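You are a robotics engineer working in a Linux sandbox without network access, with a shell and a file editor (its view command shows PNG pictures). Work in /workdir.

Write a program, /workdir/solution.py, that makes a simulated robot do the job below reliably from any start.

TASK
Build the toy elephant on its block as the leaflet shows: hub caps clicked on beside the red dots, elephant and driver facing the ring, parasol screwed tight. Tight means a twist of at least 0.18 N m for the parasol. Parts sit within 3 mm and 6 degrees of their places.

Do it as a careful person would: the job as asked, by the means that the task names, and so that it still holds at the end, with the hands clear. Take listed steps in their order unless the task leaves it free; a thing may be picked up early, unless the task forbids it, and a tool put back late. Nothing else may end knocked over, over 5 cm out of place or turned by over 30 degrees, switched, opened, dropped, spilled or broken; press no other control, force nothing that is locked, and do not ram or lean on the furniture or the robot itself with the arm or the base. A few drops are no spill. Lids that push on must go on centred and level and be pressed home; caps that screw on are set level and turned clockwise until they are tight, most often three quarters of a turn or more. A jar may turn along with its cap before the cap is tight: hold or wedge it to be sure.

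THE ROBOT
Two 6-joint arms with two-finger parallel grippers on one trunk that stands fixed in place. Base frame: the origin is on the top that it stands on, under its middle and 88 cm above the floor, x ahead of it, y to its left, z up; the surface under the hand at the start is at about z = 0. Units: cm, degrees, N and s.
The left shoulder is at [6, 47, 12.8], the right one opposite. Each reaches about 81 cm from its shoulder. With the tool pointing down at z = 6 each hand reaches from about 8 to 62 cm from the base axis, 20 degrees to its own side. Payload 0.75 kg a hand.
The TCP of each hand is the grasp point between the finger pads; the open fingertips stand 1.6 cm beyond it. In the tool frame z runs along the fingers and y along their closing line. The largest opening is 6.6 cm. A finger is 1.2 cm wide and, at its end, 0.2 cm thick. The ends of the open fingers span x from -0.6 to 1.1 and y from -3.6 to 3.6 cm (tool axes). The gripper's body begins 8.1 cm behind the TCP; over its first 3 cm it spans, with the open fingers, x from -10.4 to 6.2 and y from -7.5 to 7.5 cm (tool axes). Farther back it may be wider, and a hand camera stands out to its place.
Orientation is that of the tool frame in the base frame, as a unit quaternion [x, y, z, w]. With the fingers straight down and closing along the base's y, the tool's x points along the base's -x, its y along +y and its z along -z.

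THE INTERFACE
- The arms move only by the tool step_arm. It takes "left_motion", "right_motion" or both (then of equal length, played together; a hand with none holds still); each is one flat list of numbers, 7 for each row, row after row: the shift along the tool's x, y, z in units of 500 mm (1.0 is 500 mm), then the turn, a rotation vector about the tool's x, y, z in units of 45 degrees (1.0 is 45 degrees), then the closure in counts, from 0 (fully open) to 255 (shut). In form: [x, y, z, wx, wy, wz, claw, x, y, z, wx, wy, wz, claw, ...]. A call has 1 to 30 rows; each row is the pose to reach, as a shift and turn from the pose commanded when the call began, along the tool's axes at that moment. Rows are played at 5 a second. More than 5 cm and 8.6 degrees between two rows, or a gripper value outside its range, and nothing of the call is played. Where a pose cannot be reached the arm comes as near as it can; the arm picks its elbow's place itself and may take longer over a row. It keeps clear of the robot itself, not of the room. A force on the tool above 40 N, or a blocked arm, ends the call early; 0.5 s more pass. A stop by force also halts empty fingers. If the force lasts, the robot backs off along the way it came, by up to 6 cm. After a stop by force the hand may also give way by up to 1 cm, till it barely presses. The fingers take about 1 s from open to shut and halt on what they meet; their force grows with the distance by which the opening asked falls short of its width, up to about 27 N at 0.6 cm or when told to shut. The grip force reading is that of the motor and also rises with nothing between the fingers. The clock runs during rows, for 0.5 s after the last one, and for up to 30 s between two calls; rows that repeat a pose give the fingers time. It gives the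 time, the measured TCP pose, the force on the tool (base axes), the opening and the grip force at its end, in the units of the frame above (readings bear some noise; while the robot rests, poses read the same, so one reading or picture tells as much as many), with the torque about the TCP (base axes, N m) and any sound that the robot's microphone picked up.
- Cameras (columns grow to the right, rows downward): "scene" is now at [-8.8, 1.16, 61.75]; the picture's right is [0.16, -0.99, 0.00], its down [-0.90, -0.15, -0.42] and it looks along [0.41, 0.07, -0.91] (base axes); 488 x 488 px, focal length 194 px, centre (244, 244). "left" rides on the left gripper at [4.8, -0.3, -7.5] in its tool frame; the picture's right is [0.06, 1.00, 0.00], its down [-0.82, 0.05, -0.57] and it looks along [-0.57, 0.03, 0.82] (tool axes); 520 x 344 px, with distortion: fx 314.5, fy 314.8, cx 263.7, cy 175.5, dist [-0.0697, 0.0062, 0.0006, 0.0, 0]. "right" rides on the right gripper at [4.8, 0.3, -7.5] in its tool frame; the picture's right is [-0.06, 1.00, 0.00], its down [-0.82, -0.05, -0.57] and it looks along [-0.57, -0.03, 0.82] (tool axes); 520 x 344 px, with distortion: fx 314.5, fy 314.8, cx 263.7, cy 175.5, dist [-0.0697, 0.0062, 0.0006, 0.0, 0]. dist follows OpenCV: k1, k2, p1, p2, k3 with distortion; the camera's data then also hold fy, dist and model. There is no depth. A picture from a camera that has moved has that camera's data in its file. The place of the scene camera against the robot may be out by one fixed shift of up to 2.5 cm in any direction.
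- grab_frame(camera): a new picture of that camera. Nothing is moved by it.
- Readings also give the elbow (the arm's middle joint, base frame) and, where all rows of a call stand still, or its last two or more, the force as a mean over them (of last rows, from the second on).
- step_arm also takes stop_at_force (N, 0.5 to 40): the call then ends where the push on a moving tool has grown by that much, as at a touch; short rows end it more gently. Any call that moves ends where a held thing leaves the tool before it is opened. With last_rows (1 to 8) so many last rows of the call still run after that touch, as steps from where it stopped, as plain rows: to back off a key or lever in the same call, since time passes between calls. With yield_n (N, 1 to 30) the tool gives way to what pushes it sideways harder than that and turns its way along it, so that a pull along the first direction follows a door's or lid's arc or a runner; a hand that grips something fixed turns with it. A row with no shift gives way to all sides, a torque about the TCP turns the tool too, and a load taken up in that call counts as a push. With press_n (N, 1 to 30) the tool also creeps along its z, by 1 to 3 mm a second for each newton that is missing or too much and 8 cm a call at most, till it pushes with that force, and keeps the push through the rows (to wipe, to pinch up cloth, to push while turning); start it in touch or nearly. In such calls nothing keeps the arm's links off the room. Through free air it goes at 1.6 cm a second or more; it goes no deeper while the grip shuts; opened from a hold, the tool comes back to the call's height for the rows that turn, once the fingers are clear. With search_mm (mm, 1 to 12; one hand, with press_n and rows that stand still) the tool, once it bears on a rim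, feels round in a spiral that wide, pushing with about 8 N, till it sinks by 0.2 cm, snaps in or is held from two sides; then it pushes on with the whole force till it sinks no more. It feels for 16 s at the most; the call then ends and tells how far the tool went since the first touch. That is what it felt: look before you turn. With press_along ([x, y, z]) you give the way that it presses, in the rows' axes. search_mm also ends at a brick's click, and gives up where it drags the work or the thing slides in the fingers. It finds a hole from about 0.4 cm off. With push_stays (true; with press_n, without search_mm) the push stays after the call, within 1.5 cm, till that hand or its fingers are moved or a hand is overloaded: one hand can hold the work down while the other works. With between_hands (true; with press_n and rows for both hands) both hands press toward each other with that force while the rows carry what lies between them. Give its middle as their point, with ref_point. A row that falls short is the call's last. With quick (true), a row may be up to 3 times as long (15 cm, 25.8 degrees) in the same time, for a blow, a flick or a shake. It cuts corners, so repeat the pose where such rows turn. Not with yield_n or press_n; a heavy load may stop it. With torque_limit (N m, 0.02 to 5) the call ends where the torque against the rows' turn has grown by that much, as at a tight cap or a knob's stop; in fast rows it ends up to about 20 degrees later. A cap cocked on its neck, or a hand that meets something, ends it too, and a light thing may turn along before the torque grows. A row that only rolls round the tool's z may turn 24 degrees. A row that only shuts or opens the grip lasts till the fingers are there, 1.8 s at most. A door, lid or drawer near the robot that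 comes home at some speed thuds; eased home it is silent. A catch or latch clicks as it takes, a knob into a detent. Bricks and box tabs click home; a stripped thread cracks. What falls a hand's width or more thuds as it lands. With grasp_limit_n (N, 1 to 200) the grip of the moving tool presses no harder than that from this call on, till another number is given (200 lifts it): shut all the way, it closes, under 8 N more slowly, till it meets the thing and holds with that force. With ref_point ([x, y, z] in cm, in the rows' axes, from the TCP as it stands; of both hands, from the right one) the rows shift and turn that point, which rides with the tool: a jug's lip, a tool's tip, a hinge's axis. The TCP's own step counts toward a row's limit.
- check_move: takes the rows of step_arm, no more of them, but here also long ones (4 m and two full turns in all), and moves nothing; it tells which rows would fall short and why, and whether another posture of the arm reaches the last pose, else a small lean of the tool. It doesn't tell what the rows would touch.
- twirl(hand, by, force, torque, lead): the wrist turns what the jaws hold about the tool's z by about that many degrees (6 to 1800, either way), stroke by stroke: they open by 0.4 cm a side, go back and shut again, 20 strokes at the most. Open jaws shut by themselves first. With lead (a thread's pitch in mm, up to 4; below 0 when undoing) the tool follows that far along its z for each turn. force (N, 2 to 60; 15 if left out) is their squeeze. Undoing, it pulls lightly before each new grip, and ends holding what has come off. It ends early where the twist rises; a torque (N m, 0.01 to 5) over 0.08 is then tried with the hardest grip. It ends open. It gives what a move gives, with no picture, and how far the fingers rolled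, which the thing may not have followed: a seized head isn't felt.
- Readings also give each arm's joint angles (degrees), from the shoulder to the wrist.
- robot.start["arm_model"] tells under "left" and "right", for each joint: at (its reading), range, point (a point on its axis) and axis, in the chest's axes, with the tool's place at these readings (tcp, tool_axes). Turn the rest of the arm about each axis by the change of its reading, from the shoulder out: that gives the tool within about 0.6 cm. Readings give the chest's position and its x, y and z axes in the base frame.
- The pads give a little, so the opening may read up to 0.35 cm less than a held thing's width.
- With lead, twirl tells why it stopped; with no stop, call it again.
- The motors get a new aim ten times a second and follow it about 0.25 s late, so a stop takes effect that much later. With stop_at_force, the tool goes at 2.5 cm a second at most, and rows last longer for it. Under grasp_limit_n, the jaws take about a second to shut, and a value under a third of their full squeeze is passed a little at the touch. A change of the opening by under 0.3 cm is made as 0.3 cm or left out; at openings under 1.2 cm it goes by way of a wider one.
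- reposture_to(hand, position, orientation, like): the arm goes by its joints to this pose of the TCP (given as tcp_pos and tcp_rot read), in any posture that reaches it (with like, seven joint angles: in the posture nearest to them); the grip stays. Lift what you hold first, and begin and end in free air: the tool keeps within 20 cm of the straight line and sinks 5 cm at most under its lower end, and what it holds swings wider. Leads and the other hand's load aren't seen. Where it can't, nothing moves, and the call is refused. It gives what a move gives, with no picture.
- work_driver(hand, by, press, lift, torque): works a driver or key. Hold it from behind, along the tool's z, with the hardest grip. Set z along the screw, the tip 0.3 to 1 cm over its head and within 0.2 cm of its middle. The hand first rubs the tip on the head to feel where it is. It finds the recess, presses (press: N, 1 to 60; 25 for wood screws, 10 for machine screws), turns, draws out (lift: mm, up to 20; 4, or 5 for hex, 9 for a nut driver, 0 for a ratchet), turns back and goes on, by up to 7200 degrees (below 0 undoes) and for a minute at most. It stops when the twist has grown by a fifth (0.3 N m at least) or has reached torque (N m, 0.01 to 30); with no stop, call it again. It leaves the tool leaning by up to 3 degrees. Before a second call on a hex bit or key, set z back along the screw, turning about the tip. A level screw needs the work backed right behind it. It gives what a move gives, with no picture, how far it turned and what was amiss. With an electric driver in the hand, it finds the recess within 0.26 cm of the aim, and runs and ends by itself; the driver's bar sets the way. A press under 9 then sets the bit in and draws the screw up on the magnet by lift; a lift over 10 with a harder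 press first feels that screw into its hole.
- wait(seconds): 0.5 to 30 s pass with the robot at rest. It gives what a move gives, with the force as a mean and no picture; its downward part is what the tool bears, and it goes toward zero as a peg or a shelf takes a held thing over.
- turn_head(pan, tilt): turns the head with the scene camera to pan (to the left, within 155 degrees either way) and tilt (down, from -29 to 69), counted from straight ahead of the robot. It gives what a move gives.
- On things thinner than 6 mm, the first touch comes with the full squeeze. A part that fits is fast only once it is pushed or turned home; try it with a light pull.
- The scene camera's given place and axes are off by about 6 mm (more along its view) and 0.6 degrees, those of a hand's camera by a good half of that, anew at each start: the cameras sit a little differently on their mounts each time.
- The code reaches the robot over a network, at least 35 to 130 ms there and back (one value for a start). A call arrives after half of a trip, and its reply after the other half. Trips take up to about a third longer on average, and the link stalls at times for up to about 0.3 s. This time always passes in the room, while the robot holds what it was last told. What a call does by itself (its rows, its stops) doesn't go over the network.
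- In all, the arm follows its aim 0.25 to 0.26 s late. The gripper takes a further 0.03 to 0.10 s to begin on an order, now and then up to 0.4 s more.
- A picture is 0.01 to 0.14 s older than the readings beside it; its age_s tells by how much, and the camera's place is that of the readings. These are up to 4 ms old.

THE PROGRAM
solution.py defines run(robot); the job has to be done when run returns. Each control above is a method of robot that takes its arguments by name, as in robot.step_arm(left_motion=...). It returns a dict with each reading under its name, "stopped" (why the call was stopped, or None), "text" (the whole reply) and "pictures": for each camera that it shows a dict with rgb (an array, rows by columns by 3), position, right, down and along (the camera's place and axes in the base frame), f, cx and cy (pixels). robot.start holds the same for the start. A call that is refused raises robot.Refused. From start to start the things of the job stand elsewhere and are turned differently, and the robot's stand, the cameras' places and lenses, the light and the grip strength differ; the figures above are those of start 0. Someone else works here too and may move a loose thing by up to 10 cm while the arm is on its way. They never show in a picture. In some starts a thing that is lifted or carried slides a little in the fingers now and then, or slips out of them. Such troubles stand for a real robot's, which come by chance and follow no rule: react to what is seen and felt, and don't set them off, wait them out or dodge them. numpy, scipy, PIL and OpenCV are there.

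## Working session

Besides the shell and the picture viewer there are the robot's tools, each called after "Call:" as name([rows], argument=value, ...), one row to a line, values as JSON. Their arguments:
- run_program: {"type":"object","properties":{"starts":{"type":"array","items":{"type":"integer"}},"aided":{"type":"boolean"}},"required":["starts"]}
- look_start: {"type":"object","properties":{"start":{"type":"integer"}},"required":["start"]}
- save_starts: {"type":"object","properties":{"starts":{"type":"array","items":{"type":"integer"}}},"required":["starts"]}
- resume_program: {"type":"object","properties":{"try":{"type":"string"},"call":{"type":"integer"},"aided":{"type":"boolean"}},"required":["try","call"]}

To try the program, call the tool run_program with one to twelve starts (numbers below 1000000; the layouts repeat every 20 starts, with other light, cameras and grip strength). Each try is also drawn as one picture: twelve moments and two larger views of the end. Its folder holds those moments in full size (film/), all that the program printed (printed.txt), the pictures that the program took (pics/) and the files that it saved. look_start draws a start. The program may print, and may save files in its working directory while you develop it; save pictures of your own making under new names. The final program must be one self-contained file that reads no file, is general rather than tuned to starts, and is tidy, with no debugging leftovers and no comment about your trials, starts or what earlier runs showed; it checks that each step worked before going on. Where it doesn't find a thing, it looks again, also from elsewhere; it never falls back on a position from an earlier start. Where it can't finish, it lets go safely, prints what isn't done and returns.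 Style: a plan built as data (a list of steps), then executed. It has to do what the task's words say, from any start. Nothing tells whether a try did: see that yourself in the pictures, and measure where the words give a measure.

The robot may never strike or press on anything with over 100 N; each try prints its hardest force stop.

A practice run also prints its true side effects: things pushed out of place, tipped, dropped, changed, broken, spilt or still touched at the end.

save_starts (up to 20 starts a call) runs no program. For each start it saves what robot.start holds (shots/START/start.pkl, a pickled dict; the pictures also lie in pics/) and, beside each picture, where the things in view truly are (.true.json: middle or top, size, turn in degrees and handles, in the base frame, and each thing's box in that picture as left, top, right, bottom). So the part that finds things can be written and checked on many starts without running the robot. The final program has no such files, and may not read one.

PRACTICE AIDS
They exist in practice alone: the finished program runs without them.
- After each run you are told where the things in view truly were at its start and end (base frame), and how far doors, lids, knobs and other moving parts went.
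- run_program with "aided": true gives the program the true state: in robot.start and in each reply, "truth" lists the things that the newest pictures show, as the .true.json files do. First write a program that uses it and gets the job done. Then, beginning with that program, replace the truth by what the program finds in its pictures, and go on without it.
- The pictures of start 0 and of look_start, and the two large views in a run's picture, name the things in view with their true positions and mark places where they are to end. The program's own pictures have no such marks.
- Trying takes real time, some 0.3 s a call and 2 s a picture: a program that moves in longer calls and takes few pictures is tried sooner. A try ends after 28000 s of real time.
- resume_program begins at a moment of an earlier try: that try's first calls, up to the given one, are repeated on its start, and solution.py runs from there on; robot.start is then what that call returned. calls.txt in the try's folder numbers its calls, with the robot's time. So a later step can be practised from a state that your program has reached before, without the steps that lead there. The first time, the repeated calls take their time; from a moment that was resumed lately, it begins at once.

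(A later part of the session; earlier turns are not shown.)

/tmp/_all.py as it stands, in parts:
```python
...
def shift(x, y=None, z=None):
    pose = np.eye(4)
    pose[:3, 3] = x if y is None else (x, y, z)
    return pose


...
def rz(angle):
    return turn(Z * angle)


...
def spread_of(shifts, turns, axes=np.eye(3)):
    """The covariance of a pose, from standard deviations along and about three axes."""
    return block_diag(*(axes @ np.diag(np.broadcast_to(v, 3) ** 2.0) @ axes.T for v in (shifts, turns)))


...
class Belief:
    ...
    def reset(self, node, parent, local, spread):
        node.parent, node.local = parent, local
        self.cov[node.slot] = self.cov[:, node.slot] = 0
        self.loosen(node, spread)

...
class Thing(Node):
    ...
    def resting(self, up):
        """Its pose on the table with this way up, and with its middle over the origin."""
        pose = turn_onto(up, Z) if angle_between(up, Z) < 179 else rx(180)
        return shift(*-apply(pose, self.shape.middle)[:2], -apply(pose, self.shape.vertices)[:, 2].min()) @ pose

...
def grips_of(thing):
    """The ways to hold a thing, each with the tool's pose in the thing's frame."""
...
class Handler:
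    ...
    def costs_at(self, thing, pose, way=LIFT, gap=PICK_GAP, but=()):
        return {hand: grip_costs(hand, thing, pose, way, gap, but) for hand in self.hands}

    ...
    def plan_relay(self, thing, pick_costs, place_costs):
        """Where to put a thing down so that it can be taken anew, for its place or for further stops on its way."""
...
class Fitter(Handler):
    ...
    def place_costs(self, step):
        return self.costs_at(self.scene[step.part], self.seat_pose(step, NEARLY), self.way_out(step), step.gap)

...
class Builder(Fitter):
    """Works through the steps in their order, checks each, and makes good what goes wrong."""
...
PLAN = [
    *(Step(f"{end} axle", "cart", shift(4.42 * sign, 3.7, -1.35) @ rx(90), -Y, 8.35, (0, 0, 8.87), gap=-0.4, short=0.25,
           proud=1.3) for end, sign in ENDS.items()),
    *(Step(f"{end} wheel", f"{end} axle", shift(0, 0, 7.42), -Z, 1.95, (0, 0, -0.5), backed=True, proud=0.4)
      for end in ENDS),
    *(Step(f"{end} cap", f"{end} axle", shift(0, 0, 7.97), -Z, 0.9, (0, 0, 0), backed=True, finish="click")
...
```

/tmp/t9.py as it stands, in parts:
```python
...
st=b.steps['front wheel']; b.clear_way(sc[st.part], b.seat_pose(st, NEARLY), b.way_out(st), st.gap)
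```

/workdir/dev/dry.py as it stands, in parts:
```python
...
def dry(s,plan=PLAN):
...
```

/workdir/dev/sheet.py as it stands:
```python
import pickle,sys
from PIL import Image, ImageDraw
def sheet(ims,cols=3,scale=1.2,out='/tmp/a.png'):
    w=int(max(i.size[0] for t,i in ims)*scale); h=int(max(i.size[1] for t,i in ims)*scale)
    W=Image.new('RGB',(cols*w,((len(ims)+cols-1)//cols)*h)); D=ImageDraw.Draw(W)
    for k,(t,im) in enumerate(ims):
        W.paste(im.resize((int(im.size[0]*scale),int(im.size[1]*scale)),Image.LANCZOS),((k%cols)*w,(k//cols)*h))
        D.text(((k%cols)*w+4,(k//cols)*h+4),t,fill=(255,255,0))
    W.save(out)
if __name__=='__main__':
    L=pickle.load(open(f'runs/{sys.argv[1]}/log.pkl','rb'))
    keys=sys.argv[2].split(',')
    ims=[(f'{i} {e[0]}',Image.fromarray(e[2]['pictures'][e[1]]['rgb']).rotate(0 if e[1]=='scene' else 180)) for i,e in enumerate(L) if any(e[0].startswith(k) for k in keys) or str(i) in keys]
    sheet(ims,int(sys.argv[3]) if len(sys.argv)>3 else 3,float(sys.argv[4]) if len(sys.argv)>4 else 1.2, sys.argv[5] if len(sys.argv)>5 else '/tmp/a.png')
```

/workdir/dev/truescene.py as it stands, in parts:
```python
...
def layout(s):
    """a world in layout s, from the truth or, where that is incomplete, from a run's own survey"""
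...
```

```bash
cd /workdir; cat src/i_grips.py; cat src/l_builder.py src/m_plan.py; cat dev/replay.py; cat dev/dry.py; cat dev/dryall.sh; cat dev/mk.py
```

```text
# ---------------------------------------------------------------- ways to hold a part

# The fingers close on `middle` along the thing's y axis, turned about z by `facing`, or about x by `roll`. They
# touch it with one of the `pads` (x and z in the tool's frame), the first being best. The tool points along the
# thing's -z axis, turned likewise, and then leans about the closing line, at best by `lean`.
Pinch = namedtuple("Pinch", "middle facing width pads lean leans cost roll", defaults=[0, 0])
RIM_PADS, PADS = [(-0.05, 1.1), (0.05, 1.35)], [(0.3, 0.9), (0.3, 1.35)]
PINCHES = {
    "axle": [Pinch((0, 0, 0), 0, 4.76, RIM_PADS, -120, (-170, -80)), Pinch((0, 0, 0), 0, 4.76, RIM_PADS, 40, (30, 50)),
             *(Pinch((0, 0, 3.5), 0, 0.58, PADS[:1], lean, (lean - 10, lean + 10), 6) for lean in (60, -60))],
    "wheel": [Pinch((0, 0, 0), 0, 4.76, RIM_PADS, 60, (10, 90))],
    "cap": [Pinch((0, 0, 0.78), 0, 1.6, [(0.35, 1.33)], 60, (10, 120)),
            *(Pinch((0, 0, 0.77), 0, 1.53, [(0.35, 1.33)], 0, (0, 0), 3, roll) for roll in (90, -90))],
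    "elephant": [*(Pinch((-0.3, 0, 5.5), facing, 4.92, [(0.3, 0.7)], 0, (-60, 60)) for facing in (0, 180)),
                 *(Pinch((0.1, 0.65 * side, 5.64), 90 + 90 * way * side, 4.4, PADS[1:], 0, (-20, 20), 6, 90 * way)
                   for side in (1, -1) for way in (1, -1))],
    "saddle": [Pinch((0, 0, -1.6), 0, 5.6, PADS, -10, (-130, 130)),
               *(Pinch((0, y, 0), 90, 4.0, PADS[:1], 0, (-30, 30), 4 + abs(y)) for y in (-1, 0, 1)),
               *(Pinch((0, 2.1 * side, -0.5), 90, 4.0, PADS[:1], 45 * side, (-130, 130), 6) for side in (1, -1))],
    "seat": [Pinch((0, 0, 1.86), 0, 4.16, PADS, -10, (-140, 140)),
             Pinch((0, 0, 0.8), 0, 3.72, PADS[1:], 180, (120, 240), 4)],
    "driver": [*(Pinch((0, 0, 0.75), facing, 1.75, [(0.3, 1.3)], 0, (-110, 110), facing / 60) for facing in (0, 180)),
               *(Pinch((-0.35, 0, 0.65), facing, 2.37, [(0.3, 1.3)], 0, (-110, 110), 6) for facing in (90, 270)),
               *(Pinch((0, 0, 3.55), facing, 1.4, [(0.3, 1.25)], 0, (-90, 90), 5) for facing in range(0, 360, 15))],
    "parasol": [Pinch((0, 0, 5.2), 0, 4.8, PADS, -10, (-120, 120))],
    "rest": [Pinch((1.2, y, 2.5), facing, 1.78, PADS[:1], 0, (-30, 30)) for y in (-3.4, 3.4) for facing in (0, 180)],
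    "rack": [Pinch((-3.2, 0, 1.5), facing, 2.36, PADS[1:], 0, (-30, 30)) for facing in (90, 270)],
    "holder": [Pinch((0, 0, 1.3), 0, 6.0, PADS, 0, (-50, 50))],
}
Grip = namedtuple("Grip", "pose middle width cost")
Hold = namedtuple("Hold", "cost hand grip turned")
# How much wider than a thing the fingers are taken to be as they come to it.
PICK_GAP = 0.8


@lru_cache
def grips_of(thing):
    """The ways to hold a thing, each with the tool's pose in the thing's frame."""
    grips = [Grip(shift(pinch.middle) @ rz(pinch.facing) @ rx(pinch.roll) @ ry(lean) @ DOWN @ shift(-x, 0, -z),
                  np.array(pinch.middle, float), pinch.width, pinch.cost + abs(lean - pinch.lean) / 25 + 1.5 * rank)
             for pinch in PINCHES[thing.name.split()[-1]] for rank, (x, z) in enumerate(pinch.pads)
             for lean in range(pinch.leans[0], pinch.leans[1] + 1, 10)]
    return [grip for grip in grips for balls in [np.vstack([HAND_BALLS, finger_balls(grip.width + PICK_GAP)])]
            if (thing.shape.tree.query(apply(grip.pose, balls[:, :3]))[0] > balls[:, 3]).all()]


@lru_cache
def look_alikes(thing):
    """The turns that leave a thing looking the same."""
    turns = [rz(angle) for angle in np.arange(0, 360, 360 / (thing.kind.spins or 36))]
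    return np.array(turns + [rx(180) @ turned for turned in turns if thing.name.endswith("wheel")])


def passage(tools, way):
    """The poses that a tool passes at a thing: there, backed off from it, and along the thing's way out."""
    shares = np.linspace(0, 1, int(norm(way) / 2.5) + 2)[1:]
    return np.array([tools, tools @ shift(0, 0, -STAND_OFF), *(shift(way * share) @ tools for share in shares)])


def hold_costs(hand, tools, opening, way, but, least=0.12):
    """How awkward these tool poses are, with the fingers so far open, on a thing that comes or goes by some shift."""
    joints = hand.joints_to(passage(tools, way))
    costs = np.where(abs(joints - joints[0]).max((0, -1)) < 50, hand.awkwardness(joints).max(0), np.inf)
    room = np.ones(costs.shape)
    for stage in joints:
        left = (costs < np.inf) & (room > least)
        if left.any():
            rooms = hand.clearance(stage[left], min(opening, FULL_OPENING), but=but, most=1.0, alone=True)
            room[left] = np.minimum(room[left], rooms)
    return np.where(room > least, costs + 4 * (1 - room) ** 3, np.inf)


def grip_costs(hand, thing, pose, way, gap, but):
    """The cost of each grip on a thing at some pose, for each of the thing's look-alike turns."""
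    grips = grips_of(thing)
    tools = pose @ look_alikes(thing) @ np.array([grip.pose for grip in grips])[:, None]
    costs, widths = np.empty(tools.shape[:2]), np.array([grip.width for grip in grips])
    for width in set(widths):
        costs[widths == width] = hold_costs(hand, tools[widths == width], width + gap, way, [thing, *but])
    return costs


def best_hold(thing, pick_costs, place_costs=None):
    """The best hand and grip, given each hand's costs where the thing lies and where it is to go."""
    grips, holds = grips_of(thing), []
    for hand, costs in pick_costs.items():
        totals = costs.min(1) + [grip.cost for grip in grips] + (place_costs[hand].min(1) if place_costs else 0)
        best = totals.argmin()
        holds.append(Hold(totals[best], hand, grips[best], look_alikes(thing)[costs[best].argmin()]))
    return min(holds, key=lambda hold: hold.cost)


# ---------------------------------------------------------------- carrying out a plan

TRIES = 7


class Builder(Fitter):
    """Works through the steps in their order, checks each, and makes good what goes wrong."""

    def __init__(self, robot, plan):
        super().__init__(robot, plan)
        self.done = set()

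    def sits(self, step, proud=0.25):
        left, aside, turned = self.misfit(step)
        return self.is_on(step) and left < proud and norm(aside) < 0.3 and turned < 6

    def inspect(self, step):
        """Looks at a fitted part from its side; one that is gone counts as lost."""
        part = self.scene[step.part]
        hand = self.eyes.go_and_see(part.middle, 17 + part.shape.radius, 45, self.way_in(step), self.scene.family(part))
        self.scene.loosen(part, spread_of((0.03, 0.03, 0.1), (0.5, 0.5, 2)))
        seen = not hand or self.eyes.look(hand, {part: SLIDE}).get(part) is not False
        part.confirmed = seen and self.misfit(step).left < step.travel + 0.6
        if not part.confirmed:
            self.done -= {member.name for member in self.scene.family(part)}
            self.scene.forget(part)

    def take_stock(self):
        """Looks again at all that is in doubt; gives the next step, if there is one."""
        if self.scene.heard("pop"):
            self.done -= {name for name, step in self.steps.items() if step.finish == "click"}
            raise Trouble("something was heard to come loose")
        self.eyes.survey()
        for step in self.steps.values():
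            if self.is_on(step) and not self.scene[step.part].confirmed:
                self.inspect(step)
                if not self.is_on(step):
                    self.eyes.survey()
        return next((step for step in self.steps.values() if step.part not in self.done), None)

    def leave(self, hand, step):
        """Lets go of a part that holds on its base."""
        if step.finish == "click":
            self.done.add(step.part)
        if hand.held:
            self.let_go(hand, self.scene[step.base])

    def tighten(self, step):
        """Screws a part tight; if that drags round the part that it clamps, turns that back and tightens anew."""
        clamped = self.steps[step.clamps]
        self.screw(step)
        self.scene.loosen(self.scene[clamped.part], spread_of(0.05, (0.5, 0.5, 4)))
        self.inspect(step)
        if self.misfit(clamped).turned > 5 and self.turn_back(clamped):
            self.screw(step)

    def carry_out(self, step):
        part, was_on = self.scene[step.part], self.is_on(step)
        if step.finish == "click" or not self.sits(step, step.proud):
            hand = self.fetch(step)
            loose = not was_on or self.withdraw(hand, step)
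            if loose:
                self.mate(hand, step)
            self.leave(hand, step)
            if loose and step.backed:
                self.unbrace(hand.other, self.steps[step.base])
            self.scene.loosen(part, spread_of(0.08, 1))
            if not self.eyes.look(hand, {part: SLIDE}).get(part) or not self.sits(step, step.proud):
                self.inspect(step)
            if not self.sits(step, step.proud) and step.part not in self.done:
                raise Trouble(f"the {part.name} does not sit in its place")
        if step.finish == "screw":
            self.tighten(step)
        self.done.add(step.part)
        for hand in self.hands:
            hand.mishaps.clear()

    def note_loss(self, hand):
        """Takes a thing that has left the fingers to be on its base, back where it came from, or lost."""
        scene, thing = self.scene, hand.held
        step, nest = self.steps[thing.name], NESTS.get(thing.name)
        hand.held, thing.confirmed = None, False
        for pose in (thing.last_seen, thing.pose):
            scene.reset(thing, None, pose, SLIDE)
            left, aside, _ = self.misfit(step)
            left *= self.way_in(step)[2] > -0.9
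            if norm(aside) < 0.6 and left < step.travel:
                return scene.reset(thing, scene[step.base], shift(-step.way * left) @ step.seat, spread_of(0.15, 2))
            if nest and norm((pose - scene[nest[0]].pose @ nest[1])[:2, 3]) < 2.5:
                return scene.nest(thing, 4)
        scene.forget(thing)

    def free_hands(self):
        """Gets both hands empty and out of the work."""
        for hand in self.hands:
            if hand.held and hand.held.name in FIXTURES:
                self.let_go(hand)
            if hand.holds():
                step = self.steps[hand.held.name]
                left, aside, _ = self.misfit(step, step.tip)
                if left < step.travel + HOVER / 2 and norm(aside) < 1.5 and not self.withdraw(hand, step):
                    self.leave(hand, step)
            if hand.held and not hand.holds():
                self.note_loss(hand)
        for hand in sorted(self.hands, key=Hand.holds):
            if hand.held:
                self.set_aside(hand)
            hand.retreat()

    def give_up(self, hand):
        """Lowers what a hand still holds until it touches, lets go of it and backs off."""
        with suppress(Trouble):
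            if hand.held:
                drop = min(apply(hand.held.pose, hand.held.shape.vertices)[:, 2].min(), hand.tool.pose[2, 3] - 1)
                hand.glide(shift(0, 0, -drop) @ hand.tool.pose, 0.15, free=False, stop_at_force=10)
        with suppress(Trouble):
            if hand.held:
                self.let_go(hand)
            hand.retreat()

    def doubt(self, step):
        """Marks a part and its fixture to be looked at again, and the hands' postures to be avoided."""
        for hand in self.hands:
            hand.mishaps.append(hand.joints)
        part = self.scene[step.part]
        part.confirmed = False
        if part.parent in map(self.scene.__getitem__, FIXTURES):
            part.parent.confirmed = False

    def look_over(self):
        """Tells whether all the parts are still there."""
        for step in self.steps.values():
            if self.is_on(step):
                self.inspect(step)
        return len(self.done) == len(self.steps)

    def build(self):
        """Tells what is not done in the end."""
        step, setbacks = None, Counter()
        for hand in self.hands:
            hand.take_aim(PARKED, like=np.insert(PARKED, 2, 0).tolist())
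        while max(setbacks.values(), default=0) < TRIES:
            try:
                self.free_hands()
                step = self.take_stock()
                if step:
                    self.carry_out(step)
                elif self.look_over():
                    break
            except Trouble as trouble:
                print(f"Setback: {trouble}.")
                setbacks[step and step.part] += 1
                if step:
                    self.doubt(step)
        try:
            self.free_hands()
        except Trouble:
            for hand in self.hands:
                self.give_up(hand)
        return [name for name, step in self.steps.items() if name not in self.done or not self.sits(step, 0.3)]


# ---------------------------------------------------------------- the plan

PLAN = [
    *(Step(f"{end} axle", "cart", shift(4.42 * sign, 3.7, -1.35) @ rx(90), -Y, 8.35, (0, 0, 8.87), gap=-0.4, short=0.25,
           proud=1.3) for end, sign in ENDS.items()),
    *(Step(f"{end} wheel", f"{end} axle", shift(0, 0, 7.42), -Z, 1.95, (0, 0, -0.5), backed=True, proud=0.4)
      for end in ENDS),
    *(Step(f"{end} cap", f"{end} axle", shift(0, 0, 7.97), -Z, 0.9, (0, 0, 0), backed=True, finish="click")
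      for end in ENDS),
    Step("elephant", "cart", shift(0.19, 0, 0), -Z, 0.5, (0, 0, -0.5)),
    Step("saddle", "elephant", shift(0.1, 0, 7.83), -Z, 1.52, (0, 0, 0), askew=2.5),
    Step("seat", "elephant", shift(0.1, 0, 8.1), -Z, 1.25, (0, 0, 0)),
    Step("driver", "elephant", shift(-4.83, 0, 8.4), -Z, 0.68, (0, 0, 0), keyed=True),
    Step("parasol", "elephant", shift(0.12, 0, 8.45), -Z, 0.91, (0, 0, 0), proud=0.58, finish="screw",
         clamps="saddle"),
]


def run(robot):
    undone = Builder(robot, PLAN).build()
    print(f"Not done: {', '.join(undone)}." if undone else "The toy elephant is built.")
"""offline copies of saved states"""
import sys; sys.path.insert(0,'/workdir/dev')
from lib import *
_h=open('/workdir/dev/hooks.py').read()
exec(_h[_h.index('def freeze'):_h.index('def wrap_method')])
class Fake:
    def __init__(s): s.start=pickle.load(open('/workdir/shots/0/start.pkl','rb'))
def world():
    r=Fake(); sc=Scene(); L,R=(Hand(r,sc,s) for s in SIDES); eyes=Eyes(r,sc)
    return sc,L,R,eyes
def load(path,which='before'):
    d=pickle.load(open(path,'rb')); sc,L,R,eyes=world()
    st=d[which]; thaw(sc,pickle.loads(st) if isinstance(st,bytes) else st)
    cam=eyes.head if d['side']=='scene' else sc.hands[d['side']].camera
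    p=Picture(d['frame']); p.table_tint=cam.table_tint if cam.table_tint is not None else p.measure_table()
    if d['side']!='scene' and which=='before': sc.hands[d['side']].take_pose(p.read_pose@inv(cam.mount))
    return sc,L,R,eyes,cam,p,d
def builder(path):
    sc,L,R,eyes=world(); st=pickle.load(open(path,'rb')); thaw(sc,st['scene'])
    b=Builder.__new__(Builder); b.scene,b.hands,b.eyes=sc,[L,R],eyes; b.steps={s.part:s for s in PLAN}; b.done=set(st.get('done',()))
    return b
def why(h,j,opening,but):
    m,r=h.balls(np.atleast_2d(j),opening,None); out={'table':m[0,:,2]-r}
    out['mast']=room_among([(shape_of(mast_solids),np.eye(4))],m,r,3)[0]
    for t in h.scene.things.values():
        if t.found and t not in but: out[t.name]=room_among([(t.shape,t.pose)],m,r,3)[0]
    n=min(out,key=lambda k:out[k].min()); k=out[n].argmin()
    return '%s %.2f ball %s r%.1f'%(n,out[n][k],apply(inv(h.pose_at(j)),m[0,k]).round(1),r[k])
"""dry.py layouts: the whole plan with a perfect robot and perfect knowledge; reports costs, relays and the least clearance"""
exec(open('/workdir/dev/truescene.py').read())
class Refused(Exception): pass
OUT=[]
def fake_play(self,aims,**o):
    self.aim=np.array(aims[-1]); STAT['rows']+=len(aims); STAT['calls']+=1
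    return True
def fake_follow(self,path,pace=1.0,free=True,**o):
    p=spaced(self.side,np.vstack([self.joints,path]),pace); STAT['rows']+=len(p)+3; STAT['calls']+=1+len(p)//27
    fine=spaced(self.side,np.vstack([self.joints,path]),0.15,False)
    but=self.scene.family(self.held) if self.held else []
    r=self.clearance(fine,but=but,alone=True).min(); r2=self.clearance(fine,but=list(self.scene.things.values())).min()
    if min(r,r2)<0.1 and not (sys._getframe(2).f_code.co_name in ('push','back','let_go','unbrace') and r2>0.1): OUT.append(f'<{self.side[0]} tight {r:.2f} {r2:.2f} {sys._getframe(1).f_code.co_name}/{sys._getframe(2).f_code.co_name}>')
    self.linkage.joints=np.array(path[-1]); self.linkage.correct(0); self.aim=self.joints
    return True
def fake_grip(self,opening,limit=200):
    self.opening=round(opening,2) if opening>0 else STAT['width']; STAT['calls']+=1; STAT['rows']+=6
Hand.play,Hand.follow,Hand.grip=fake_play,fake_follow,fake_grip
Hand.take_aim=lambda s,*a,**k:None
Hand.reply={'stopped':None}
def fake_look(self,hand,slacks=None,**k):
    STAT['looks']+=1; self.scene.sounds='snap'
    return {t:True for t in self.scene.things.values()}
Eyes.look=fake_look
def fake_study(self,thing):
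    OUT.append("study:%s"%bool(self.go_and_see(thing.middle, 14, 60, thing.pose[:3, 0], [thing])))
Eyes.study=fake_study
_g=Handler.grasp
def grasp(self,thing,hold):
    STAT['width']=hold.grip.width; g=hold.grip.pose
    OUT.append(f"{thing.name.replace('front ','f').replace('rear ','r')[:5]}:{hold.hand.side[0]}{hold.cost:.0f}/{np.degrees(np.arctan2(-g[0,2],-g[2,2])):.0f}")
    return _g(self,thing,hold)
Handler.grasp=grasp
def fake_screw(self,step):
    part=self.scene[step.part]; hold,arc=self.plan_strokes(part); OUT.append(f'screw {hold.hand.side[0]}{hold.cost:.0f}/{arc}'); self.approach(part,hold)
Fitter.screw=fake_screw
Builder.tighten=lambda s,st:s.screw(st)
def dry(s,plan=PLAN):
    global STAT
    STAT=dict(rows=0,calls=0,looks=0); OUT.clear(); w=layout(s)
    if not w: return
    b=Builder.__new__(Builder); b.scene,b.hands,b.eyes=w[0],list(w[1:3]),w[3]; b.steps={st.part:st for st in PLAN}; b.done=set(); t0=time.time()
    try:
        for st in plan:
            for h in b.hands: h.park()
            b.carry_out(st)
    except Trouble as e: OUT.append(f'FAIL {st.part}: {e}')
    print(s,'%.0fs'%(time.time()-t0),' '.join(OUT),STAT['calls'],STAT['looks'],flush=True)
    return b
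if __name__=='__main__':
    for s in map(int,sys.argv[1].split(',')): dry(s)
cd /workdir; (python3 dev/dry.py 0,1,2,3,4,5,6,7,8,9 > /tmp/o1 2>&1 &  python3 dev/dry.py 10,11,12,13,14,15,16,17,18,19 > /tmp/o2 2>&1; wait); cat /tmp/o1 /tmp/o2 | cut -c1-420
"""mk.py last [resume=run_dir:k | resume=run_dir:k:lookcall] [skip=..] [extra files]"""
import sys,subprocess,pickle
last=int(sys.argv[1]); res=None; skip=[]; extra=[]; look=None
for a in sys.argv[2:]:
    if a.startswith('resume='):
        d,k,*l=a[7:].split(':'); res=f'/workdir/runs/{d}/states/{k}.pkl'
        if l: look=(f'/workdir/runs/{d}/looks/{l[0]}.pkl',int(l[0]))
        print('resume',d,'call',look[1] if l else pickle.load(open(res,'rb'))['calls'])
    elif a.startswith('skip='): skip=list(map(int,a[5:].split(',')))
    else: extra.append(a)
open('/tmp/cfg.py','w').write(f'LAST={last}\nRESUME={res!r}\nLOOK={look!r}\nSKIP={skip}\n')
subprocess.run(['python3','dev/build.py','dev/hooks.py','/tmp/cfg.py','dev/x_job.py',*extra])
```

```bash
cd /workdir; cat dev/truescene.py; grep -n "elephant" src/c_models.py src/f_scene.py; sed -n '/^def elephant_solids/,/^def /p' src/c_models.py; sed -n '/^Kind/,/^NESTS/p' src/f_scene.py; grep -n "def resting" -A14 src/f_scene.py; nproc
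```

```text
exec(open('/workdir/dev/replay.py').read())
def truths(s):
    out={}
    for c in ('scene','left','right'):
        for t in json.load(open(f'/workdir/shots/{s}/pics/000_{c}.true.json'))['things']: out[t['name']]=t
    return out
MAP={'leaflet':('toy elephant leaflet',90),'block':('toy cart',90),'rest':('axle rest',0),'rack':('wheel rack',180),'elephant':('brass elephant',90),'saddle':('red saddle',90),'holder':('parasol block',0),'seat':('round seat',0),'driver':('elephant driver',90),'parasol':('parasol',0)}
def true_scene(sc,s):
    tr=truths(s)
    for n,(k,dy) in MAP.items():
        th=sc[n]
        if k not in tr: print('missing',s,k); t=dict(centre=[tr['toy cart']['centre'][0]+6,-12,2],yaw=0,tilt=0)
        else: t=tr[k]
        pose=shift(*t['centre'][:2],0)@rz(t['yaw']+dy)@th.resting(Z)
        if n=='block': pose=shift(.83,0,0)@pose
        if n=='parasol':
            if t['tilt']<10: sc.reset(th,sc['holder'],NESTS[n][1],spread_of(.01,.1)); th.found,th.new=True,False; continue
            pose=shift(*t['centre'][:2],0)@rz(t['yaw'])@ry(t['tilt'])@shift(-th.shape.middle); pose=shift(0,0,-apply(pose,th.shape.vertices)[:,2].min())@pose
        sc.reset(th,None,pose,spread_of(.01,.1)); th.found,th.new=True,False
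    for n,v in NESTS.items():
        if n!='parasol': sc.reset(sc[n],sc[v[0]],v[1],spread_of(.01,.1)); sc[n].found,sc[n].new=True,False
def layout(s):
    """a world in layout s, from the truth or, where that is incomplete, from a run's own survey"""
    sc,L,R,eyes=world()
    if s in (1,7,13,18):
        fs=[f for f in sorted(glob.glob('/workdir/runs/*/states/surveyed.pkl')) if int(f.split('start')[1].split('/')[0])%20==s]
        if not fs: return None
        thaw(sc,pickle.load(open(fs[-1],'rb'))['scene'])
    else: true_scene(sc,s)
    for h in (L,R): h.linkage.offsets=np.zeros(6); h.tool.local=np.eye(4); h.take_pose(tool_pose(h.side,PARKED)); h.aim=PARKED
    return sc,L,R,eyes
src/c_models.py:80:def elephant_solids():
src/f_scene.py:12:    "elephant": Kind(elephant_solids, 1, [Z, (0.1, 1, 0), (0.1, -1, 0)]),
src/f_scene.py:80:        names = ["leaflet", "block", "rest", "rack", "elephant", "saddle", "holder", "parasol", "seat", "driver"]
def elephant_solids():
    """From the middle between its soles; x points to the tail."""
    solids = [egg((2.06, 2.47, 4.27), shift(0.02, 0, 5.49) @ ry(90), 32),
              egg((1.7, 1.76, 1.85), shift(-5.03, 0, 6.54) @ ry(90)),
              lathe([(1.14, 7.4), (1.14, 7.83)], shift(0.1, 0, 0)),
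              lathe([(0.27, 7.83), (0.27, 9.35)], shift(0.1, 0, 0), 12),
              lathe([(0.87, 7.9), (0.87, 8.4)], shift(-4.83, 0, 0)),
              box((-4.83 - 0.25, -0.25, 8.4), (-4.83 + 0.25, 0.25, 9.08)),
              hose([(-6.11, 0, 6.42), (-7.45, 0, 5.37), (-7.59, 0, 4.02), (-7.74, 0, 2.59), (-8.45, 0, 2.12),
                    (-9.08, 0, 2.35), (-9.44, 0, 3.21)], (1.04, 0.78, 0.62, 0.49, 0.38, 0.34, 0.31), weight=0.5),
              hose([(4.15, 0, 6.15), (4.85, 0, 5.2), (4.81, 0, 2.85)], (0.16, 0.17, 0.22), weight=0.3)]
    for side in (1, -1):
        solids += [egg((1.64, 1.18, 0.2), shift(-3.92, 2.16 * side, 6.32) @ rz(32.0 * side) @ ry(90) @ rx(90),
                       weight=0.5),
                   hose([(-6.09, 0.94 * side, 5.52), (-6.88, 1.23 * side, 4.77), (-7.81, 1.31 * side, 4.63)],
                        (0.24, 0.19, 0.08), colour=WHITE, weight=0.3)]
        for x in (-2.5, 2.5):
            solids += [lathe([(0.87, 0), (0.87, 0.46), (0.78, 0.72), (0.83, 0.9), (0.72, 1.24), (0.82, 2.94),
                              (1.03, 4.65)], shift(x, 1.35 * side, 0), 16),
                       lathe([(0.24, -0.5), (0.29, -0.41), (0.29, 0)], shift(x, 1.35 * side, 0), 12)]
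    return solids


def saddle_solids():
Kind = namedtuple("Kind", "solids spins ups")
KINDS = {
    "leaflet": Kind(leaflet_solids, 1, [Z]),
    "block": Kind(stand_solids, 1, [Z]),
    "cart": Kind(cart_solids, 1, [Z]),
    "rest": Kind(rest_solids, 1, [Z]),
    "rack": Kind(rack_solids, 1, [Z]),
    "holder": Kind(holder_solids, 4, [Z]),
    "elephant": Kind(elephant_solids, 1, [Z, (0.1, 1, 0), (0.1, -1, 0)]),
    "saddle": Kind(saddle_solids, 2, [Z, -Z, X, Y]),
    "parasol": Kind(parasol_solids, 0, [X, (0.64, 0, -0.77), (0.94, 0, 0.35)]),
    "seat": Kind(seat_solids, 0, [Z, -Z, (1, 0, 0.17)]),
    "driver": Kind(driver_solids, 1, [Z, -X, (-0.1, 1, 0), (-0.1, -1, 0), (-0.7, 0.7, 0), (-0.7, -0.7, 0),
                                      (0.97, 0, 0.25)]),
    "axle": Kind(axle_solids, 0, [(0.97, 0, -0.25), Z]),
    "wheel": Kind(wheel_solids, 0, [Z, X]),
    "cap": Kind(cap_solids, 0, [X, Z]),
}

# Where the fixtures hold the parts: the fixture, the part's pose in it, and its play in cm and degrees.
ENDS = {"front": -1, "rear": 1}
STEADY, FIXTURES = ("leaflet", "block", "cart"), ("rest", "rack", "holder")
NESTS = {"cart": ("block", np.eye(4), (0.1, 0.08, 0.02), (0.1, 0.1, 0.8)),
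48:    def resting(self, up):
49-        """Its pose on the table with this way up, and with its middle over the origin."""
50-        pose = turn_onto(up, Z) if angle_between(up, Z) < 179 else rx(180)
51-        return shift(*-apply(pose, self.shape.middle)[:2], -apply(pose, self.shape.vertices)[:, 2].min()) @ pose
52-
53-    def differs(self, pose, other):
54-        """Whether two poses are too far apart for a fit to get from one to the other."""
55-        off = inv(pose) @ other
56-        turned = norm(twist_of(off)[3:]) if self.kind.spins else angle_between(off[:3, 2], Z)
57-        return norm(apply(off, self.shape.middle) - self.shape.middle) > 1.3 or turned > 20
58-
59-    def on_table(self, pose, aside, yaw):
60-        """The covariance of this pose on the table, when it may have slid and turned so much."""
61-        upright = self.kind.ups[0] is Z and pose[2, 2] > 0.99
62-        height, tilt = (0.02, 0.15) if upright else (0.1, 4)
2
```

```bash
cd /workdir; cat dev/lib.py | head -30; cat > dev/lying.py <<'E'
exec(open('/workdir/dev/dry.py').read().split("if __name__")[0])
def lay(s,x,y,yaw,up):
    w=layout(s); sc=w[0]; el=sc['elephant']
    pose=shift(x,y,0)@rz(yaw)@el.resting(el.kind.ups[up])
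    sc.reset(el,None,pose,spread_of(.01,.1))
    b=Builder.__new__(Builder); b.scene,b.hands,b.eyes=w[0],list(w[1:3]),w[3]; b.steps={st.part:st for st in PLAN}; b.done=set()
    return b
E
cat > /tmp/t1.py <<'E'
exec(open('/workdir/dev/lying.py').read())
b=lay(19,28.4,13.7,105,2); el=b.scene['elephant']; print(el.pose.round(2), el.middle)
t=time.time()
pc=b.costs_at(el,el.pose); gs=grips_of(el)
for h in b.hands:
    print(h.side)
    for g,c in zip(gs,pc[h]):
        if c.min()<np.inf: print(g.middle,g.width,g.pose[:3,2].round(2),g.pose[:3,0].round(2),g.cost,c.round(1))
print(len(gs),time.time()-t)
for g in gs: print(g.middle,g.width,g.pose[:3,2].round(2),g.pose[:3,0].round(2),g.cost, (el.pose@g.pose)[:3,2].round(2))
r=b.plan_relay(el,pc,b.place_costs(b.steps['elephant'])); print(r,time.time()-t)
E
python3 /tmp/t1.py
```

```text
import sys,os,pickle,json,glob,time
from scipy import ndimage
_src=''.join(open(f).read() for f in sorted(glob.glob('/workdir/src/*.py')))
open('/tmp/_all.py','w').write(_src)
exec(compile(_src,'/tmp/_all.py','exec'))
np.set_printoptions(precision=2,suppress=True,linewidth=180)
from PIL import Image, ImageDraw
sys.path.insert(0,'/workdir/dev')
from sheet import sheet
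def overlay(pic,bodies,scale=3,crop=None,hide=(),flip=True,spacing=3):
    im=Image.fromarray(pic.rgb).resize((pic.width*scale,pic.height*scale),Image.BICUBIC); D=ImageDraw.Draw(im)
    allp=[]
    for sh,T in bodies:
        e=visible_edges(pic,sh,T,[b for b in list(bodies)+list(hide) if b[1] is not T],spacing); px=edge_pixels(pic,e,T)[0]
        for p,o in zip((px+0.5)*scale,e.outline):
            D.ellipse([p[0]-1,p[1]-1,p[0]+.5,p[1]+.5],fill=(255,0,255) if o else (0,255,255))
        allp.append(px)
    if crop:
        P=np.vstack(allp[:1]) if len(allp[0]) else np.array([[260,172]])
        c=(P.min(0)+P.max(0))/2*scale
        im=im.crop((int(c[0]-crop[0]*scale/2),int(c[1]-crop[1]*scale/2),int(c[0]+crop[0]*scale/2),int(c[1]+crop[1]*scale/2)))
    return im.rotate(180) if flip else im
[[-0.35 -0.04 -0.94 31.71]
 [ 0.93  0.09 -0.35 17.45]
 [ 0.1  -1.   -0.    3.09]
 [ 0.    0.    0.    1.  ]] [28.4  13.7   2.86]
left
[ 0.1  -0.65  5.64] 4.4 [ 0.34  0.94 -0.  ] [-0.94  0.34 -0.  ] 6.8 [2.]
[ 0.1  -0.65  5.64] 4.4 [ 0.17  0.98 -0.  ] [-0.98  0.17 -0.  ] 6.4 [1.8]
[ 0.1  -0.65  5.64] 4.4 [ 0.  1. -0.] [-1.  0.  0.] 6.0 [1.5]
[ 0.1  -0.65  5.64] 4.4 [-0.17  0.98 -0.  ] [-0.98 -0.17  0.  ] 6.4 [1.]
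[ 0.1  -0.65  5.64] 4.4 [-0.34  0.94 -0.  ] [-0.94 -0.34  0.  ] 6.8 [0.5]
[ 0.1  -0.65  5.64] 4.4 [-0.34  0.94 -0.  ] [ 0.94  0.34 -0.  ] 6.8 [0.]
[ 0.1  -0.65  5.64] 4.4 [-0.17  0.98 -0.  ] [ 0.98  0.17 -0.  ] 6.4 [0.]
[ 0.1  -0.65  5.64] 4.4 [ 0.  1. -0.] [ 1. -0.  0.] 6.0 [0.]
[ 0.1  -0.65  5.64] 4.4 [ 0.17  0.98 -0.  ] [ 0.98 -0.17  0.  ] 6.4 [0.]
[ 0.1  -0.65  5.64] 4.4 [ 0.34  0.94 -0.  ] [ 0.94 -0.34  0.  ] 6.8 [0.]
right
[ 0.1  -0.65  5.64] 4.4 [ 0.34  0.94 -0.  ] [ 0.94 -0.34  0.  ] 6.8 [3.]
46 0.21750760078430176
[-0.3  0.   5.5] 4.92 [ 0.87  0.   -0.5 ] [-0.5   0.   -0.87] 2.4 [0.16 0.98 0.09]
[-0.3  0.   5.5] 4.92 [ 0.77  0.   -0.64] [-0.64  0.   -0.77] 2.0 [0.33 0.94 0.08]
[-0.3  0.   5.5] 4.92 [ 0.64  0.   -0.77] [-0.77  0.   -0.64] 1.6 [0.49 0.87 0.06]
[-0.3  0.   5.5] 4.92 [ 0.5   0.   -0.87] [-0.87  0.   -0.5 ] 1.2 [0.63 0.77 0.05]
[-0.3  0.   5.5] 4.92 [ 0.34  0.   -0.94] [-0.94  0.   -0.34] 0.8 [0.76 0.65 0.03]
[-0.3  0.   5.5] 4.92 [ 0.17  0.   -0.98] [-0.98  0.   -0.17] 0.4 [0.86 0.51 0.02]
[-0.3  0.   5.5] 4.92 [ 0.  0. -1.] [-1.  0.  0.] 0.0 [0.94 0.35 0.  ]
[-0.3  0.   5.5] 4.92 [-0.17  0.   -0.98] [-0.98  0.    0.17] 0.4 [ 0.98  0.19 -0.02]
[-0.3  0.   5.5] 4.92 [-0.34  0.   -0.94] [-0.94  0.    0.34] 0.8 [ 1.    0.01 -0.03]
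[-0.3  0.   5.5] 4.92 [-0.5   0.   -0.87] [-0.87  0.    0.5 ] 1.2 [ 0.99 -0.16 -0.05]
[-0.3  0.   5.5] 4.92 [-0.64  0.   -0.77] [-0.77  0.    0.64] 1.6 [ 0.94 -0.33 -0.06]
[-0.3  0.   5.5] 4.92 [-0.77  0.   -0.64] [-0.64  0.    0.77] 2.0 [ 0.87 -0.49 -0.08]
[-0.3  0.   5.5] 4.92 [-0.87  0.   -0.5 ] [-0.5   0.    0.87] 2.4 [ 0.77 -0.63 -0.09]
[-0.3  0.   5.5] 4.92 [-0.87  0.   -0.5 ] [ 0.5  -0.   -0.87] 2.4 [ 0.77 -0.63 -0.09]
[-0.3  0.   5.5] 4.92 [-0.77  0.   -0.64] [ 0.64 -0.   -0.77] 2.0 [ 0.87 -0.49 -0.08]
[-0.3  0.   5.5] 4.92 [-0.64  0.   -0.77] [ 0.77 -0.   -0.64] 1.6 [ 0.94 -0.33 -0.06]
[-0.3  0.   5.5] 4.92 [-0.5   0.   -0.87] [ 0.87 -0.   -0.5 ] 1.2 [ 0.99 -0.16 -0.05]
[-0.3  0.   5.5] 4.92 [-0.34  0.   -0.94] [ 0.94 -0.   -0.34] 0.8 [ 1.    0.01 -0.03]
[-0.3  0.   5.5] 4.92 [-0.17  0.   -0.98] [ 0.98 -0.   -0.17] 0.4 [ 0.98  0.19 -0.02]
[-0.3  0.   5.5] 4.92 [ 0.  0. -1.] [ 1. -0.  0.] 0.0 [0.94 0.35 0.  ]
[-0.3  0.   5.5] 4.92 [ 0.17 -0.   -0.98] [ 0.98 -0.    0.17] 0.4 [0.86 0.51 0.02]
[-0.3  0.   5.5] 4.92 [ 0.34 -0.   -0.94] [ 0.94 -0.    0.34] 0.8 [0.76 0.65 0.03]
[-0.3  0.   5.5] 4.92 [ 0.5  -0.   -0.87] [ 0.87 -0.    0.5 ] 1.2 [0.63 0.77 0.05]
[-0.3  0.   5.5] 4.92 [ 0.64 -0.   -0.77] [ 0.77 -0.    0.64] 1.6 [0.49 0.87 0.06]
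[-0.3  0.   5.5] 4.92 [ 0.77 -0.   -0.64] [ 0.64 -0.    0.77] 2.0 [0.33 0.94 0.08]
[-0.3  0.   5.5] 4.92 [ 0.87 -0.   -0.5 ] [ 0.5  -0.    0.87] 2.4 [0.16 0.98 0.09]
[0.1  0.65 5.64] 4.4 [-0.34 -0.94 -0.  ] [ 0.94 -0.34 -0.  ] 6.8 [ 0.15 -0.41  0.9 ]
[0.1  0.65 5.64] 4.4 [-0.17 -0.98 -0.  ] [ 0.98 -0.17 -0.  ] 6.4 [ 0.1  -0.25  0.96]
[0.1  0.65 5.64] 4.4 [-0. -1. -0.] [ 1. -0.  0.] 6.0 [ 0.04 -0.09  1.  ]
[0.1  0.65 5.64] 4.4 [ 0.17 -0.98 -0.  ] [0.98 0.17 0.  ] 6.4 [-0.03  0.07  1.  ]
[0.1  0.65 5.64] 4.4 [ 0.34 -0.94 -0.  ] [0.94 0.34 0.  ] 6.8 [-0.09  0.23  0.97]
[0.1  0.65 5.64] 4.4 [ 0.34 -0.94 -0.  ] [-0.94 -0.34 -0.  ] 6.8 [-0.09  0.23  0.97]
[0.1  0.65 5.64] 4.4 [ 0.17 -0.98 -0.  ] [-0.98 -0.17 -0.  ] 6.4 [-0.03  0.07  1.  ]
[0.1  0.65 5.64] 4.4 [ 0. -1. -0.] [-1.  0.  0.] 6.0 [ 0.04 -0.09  1.  ]
[0.1  0.65 5.64] 4.4 [-0.17 -0.98 -0.  ] [-0.98  0.17  0.  ] 6.4 [ 0.1  -0.25  0.96]
[0.1  0.65 5.64] 4.4 [-0.34 -0.94 -0.  ] [-0.94  0.34  0.  ] 6.8 [ 0.15 -0.41  0.9 ]
[ 0.1  -0.65  5.64] 4.4 [ 0.34  0.94 -0.  ] [-0.94  0.34 -0.  ] 6.8 [-0.15  0.41 -0.9 ]
[ 0.1  -0.65  5.64] 4.4 [ 0.17  0.98 -0.  ] [-0.98  0.17 -0.  ] 6.4 [-0.1   0.25 -0.96]
[ 0.1  -0.65  5.64] 4.4 [ 0.  1. -0.] [-1.  0.  0.] 6.0 [-0.04  0.09 -1.  ]
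[ 0.1  -0.65  5.64] 4.4 [-0.17  0.98 -0.  ] [-0.98 -0.17  0.  ] 6.4 [ 0.03 -0.07 -1.  ]
[ 0.1  -0.65  5.64] 4.4 [-0.34  0.94 -0.  ] [-0.94 -0.34  0.  ] 6.8 [ 0.09 -0.23 -0.97]
[ 0.1  -0.65  5.64] 4.4 [-0.34  0.94 -0.  ] [ 0.94  0.34 -0.  ] 6.8 [ 0.09 -0.23 -0.97]
[ 0.1  -0.65  5.64] 4.4 [-0.17  0.98 -0.  ] [ 0.98  0.17 -0.  ] 6.4 [ 0.03 -0.07 -1.  ]
[ 0.1  -0.65  5.64] 4.4 [ 0.  1. -0.] [ 1. -0.  0.] 6.0 [-0.04  0.09 -1.  ]
[ 0.1  -0.65  5.64] 4.4 [ 0.17  0.98 -0.  ] [ 0.98 -0.17  0.  ] 6.4 [-0.1   0.25 -0.96]
[ 0.1  -0.65  5.64] 4.4 [ 0.34  0.94 -0.  ] [ 0.94 -0.34  0.  ] 6.8 [-0.15  0.41 -0.9 ]
Relay(cost=np.float64(20.394868762220177), hold=Hold(cost=np.float64(9.764117291473601), hand=<lib.Hand object at 0x7f0086d19e50>, grip=Grip(pose=array([[ 0.94, -0.  ,  0.34, -0.64],
       [-0.34, -0.  ,  0.94, -1.82],
       [ 0.  , -1.  , -0.  ,  5.64],
       [ 0.  ,  0.  ,  0.  ,  1.  ]]), middle=array([ 0.1 , -0.65,  5.64]), width=4.4, cost=6.8), turned=array([[1., 0., 0., 0.],
       [0., 1., 0., 0.],
       [0., 0., 1., 0.],
       [0., 0., 0., 1.]])), pose=array([[ -0.81,  -0.08,   0.58,  22.52],
       [ -0.58,  -0.06,  -0.81, -18.77],
       [  0.1 ,  -1.  ,  -0.  ,   3.09],
       [  0.  ,   0.  ,   0.  ,   1.  ]])) 4.4398016929626465
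```

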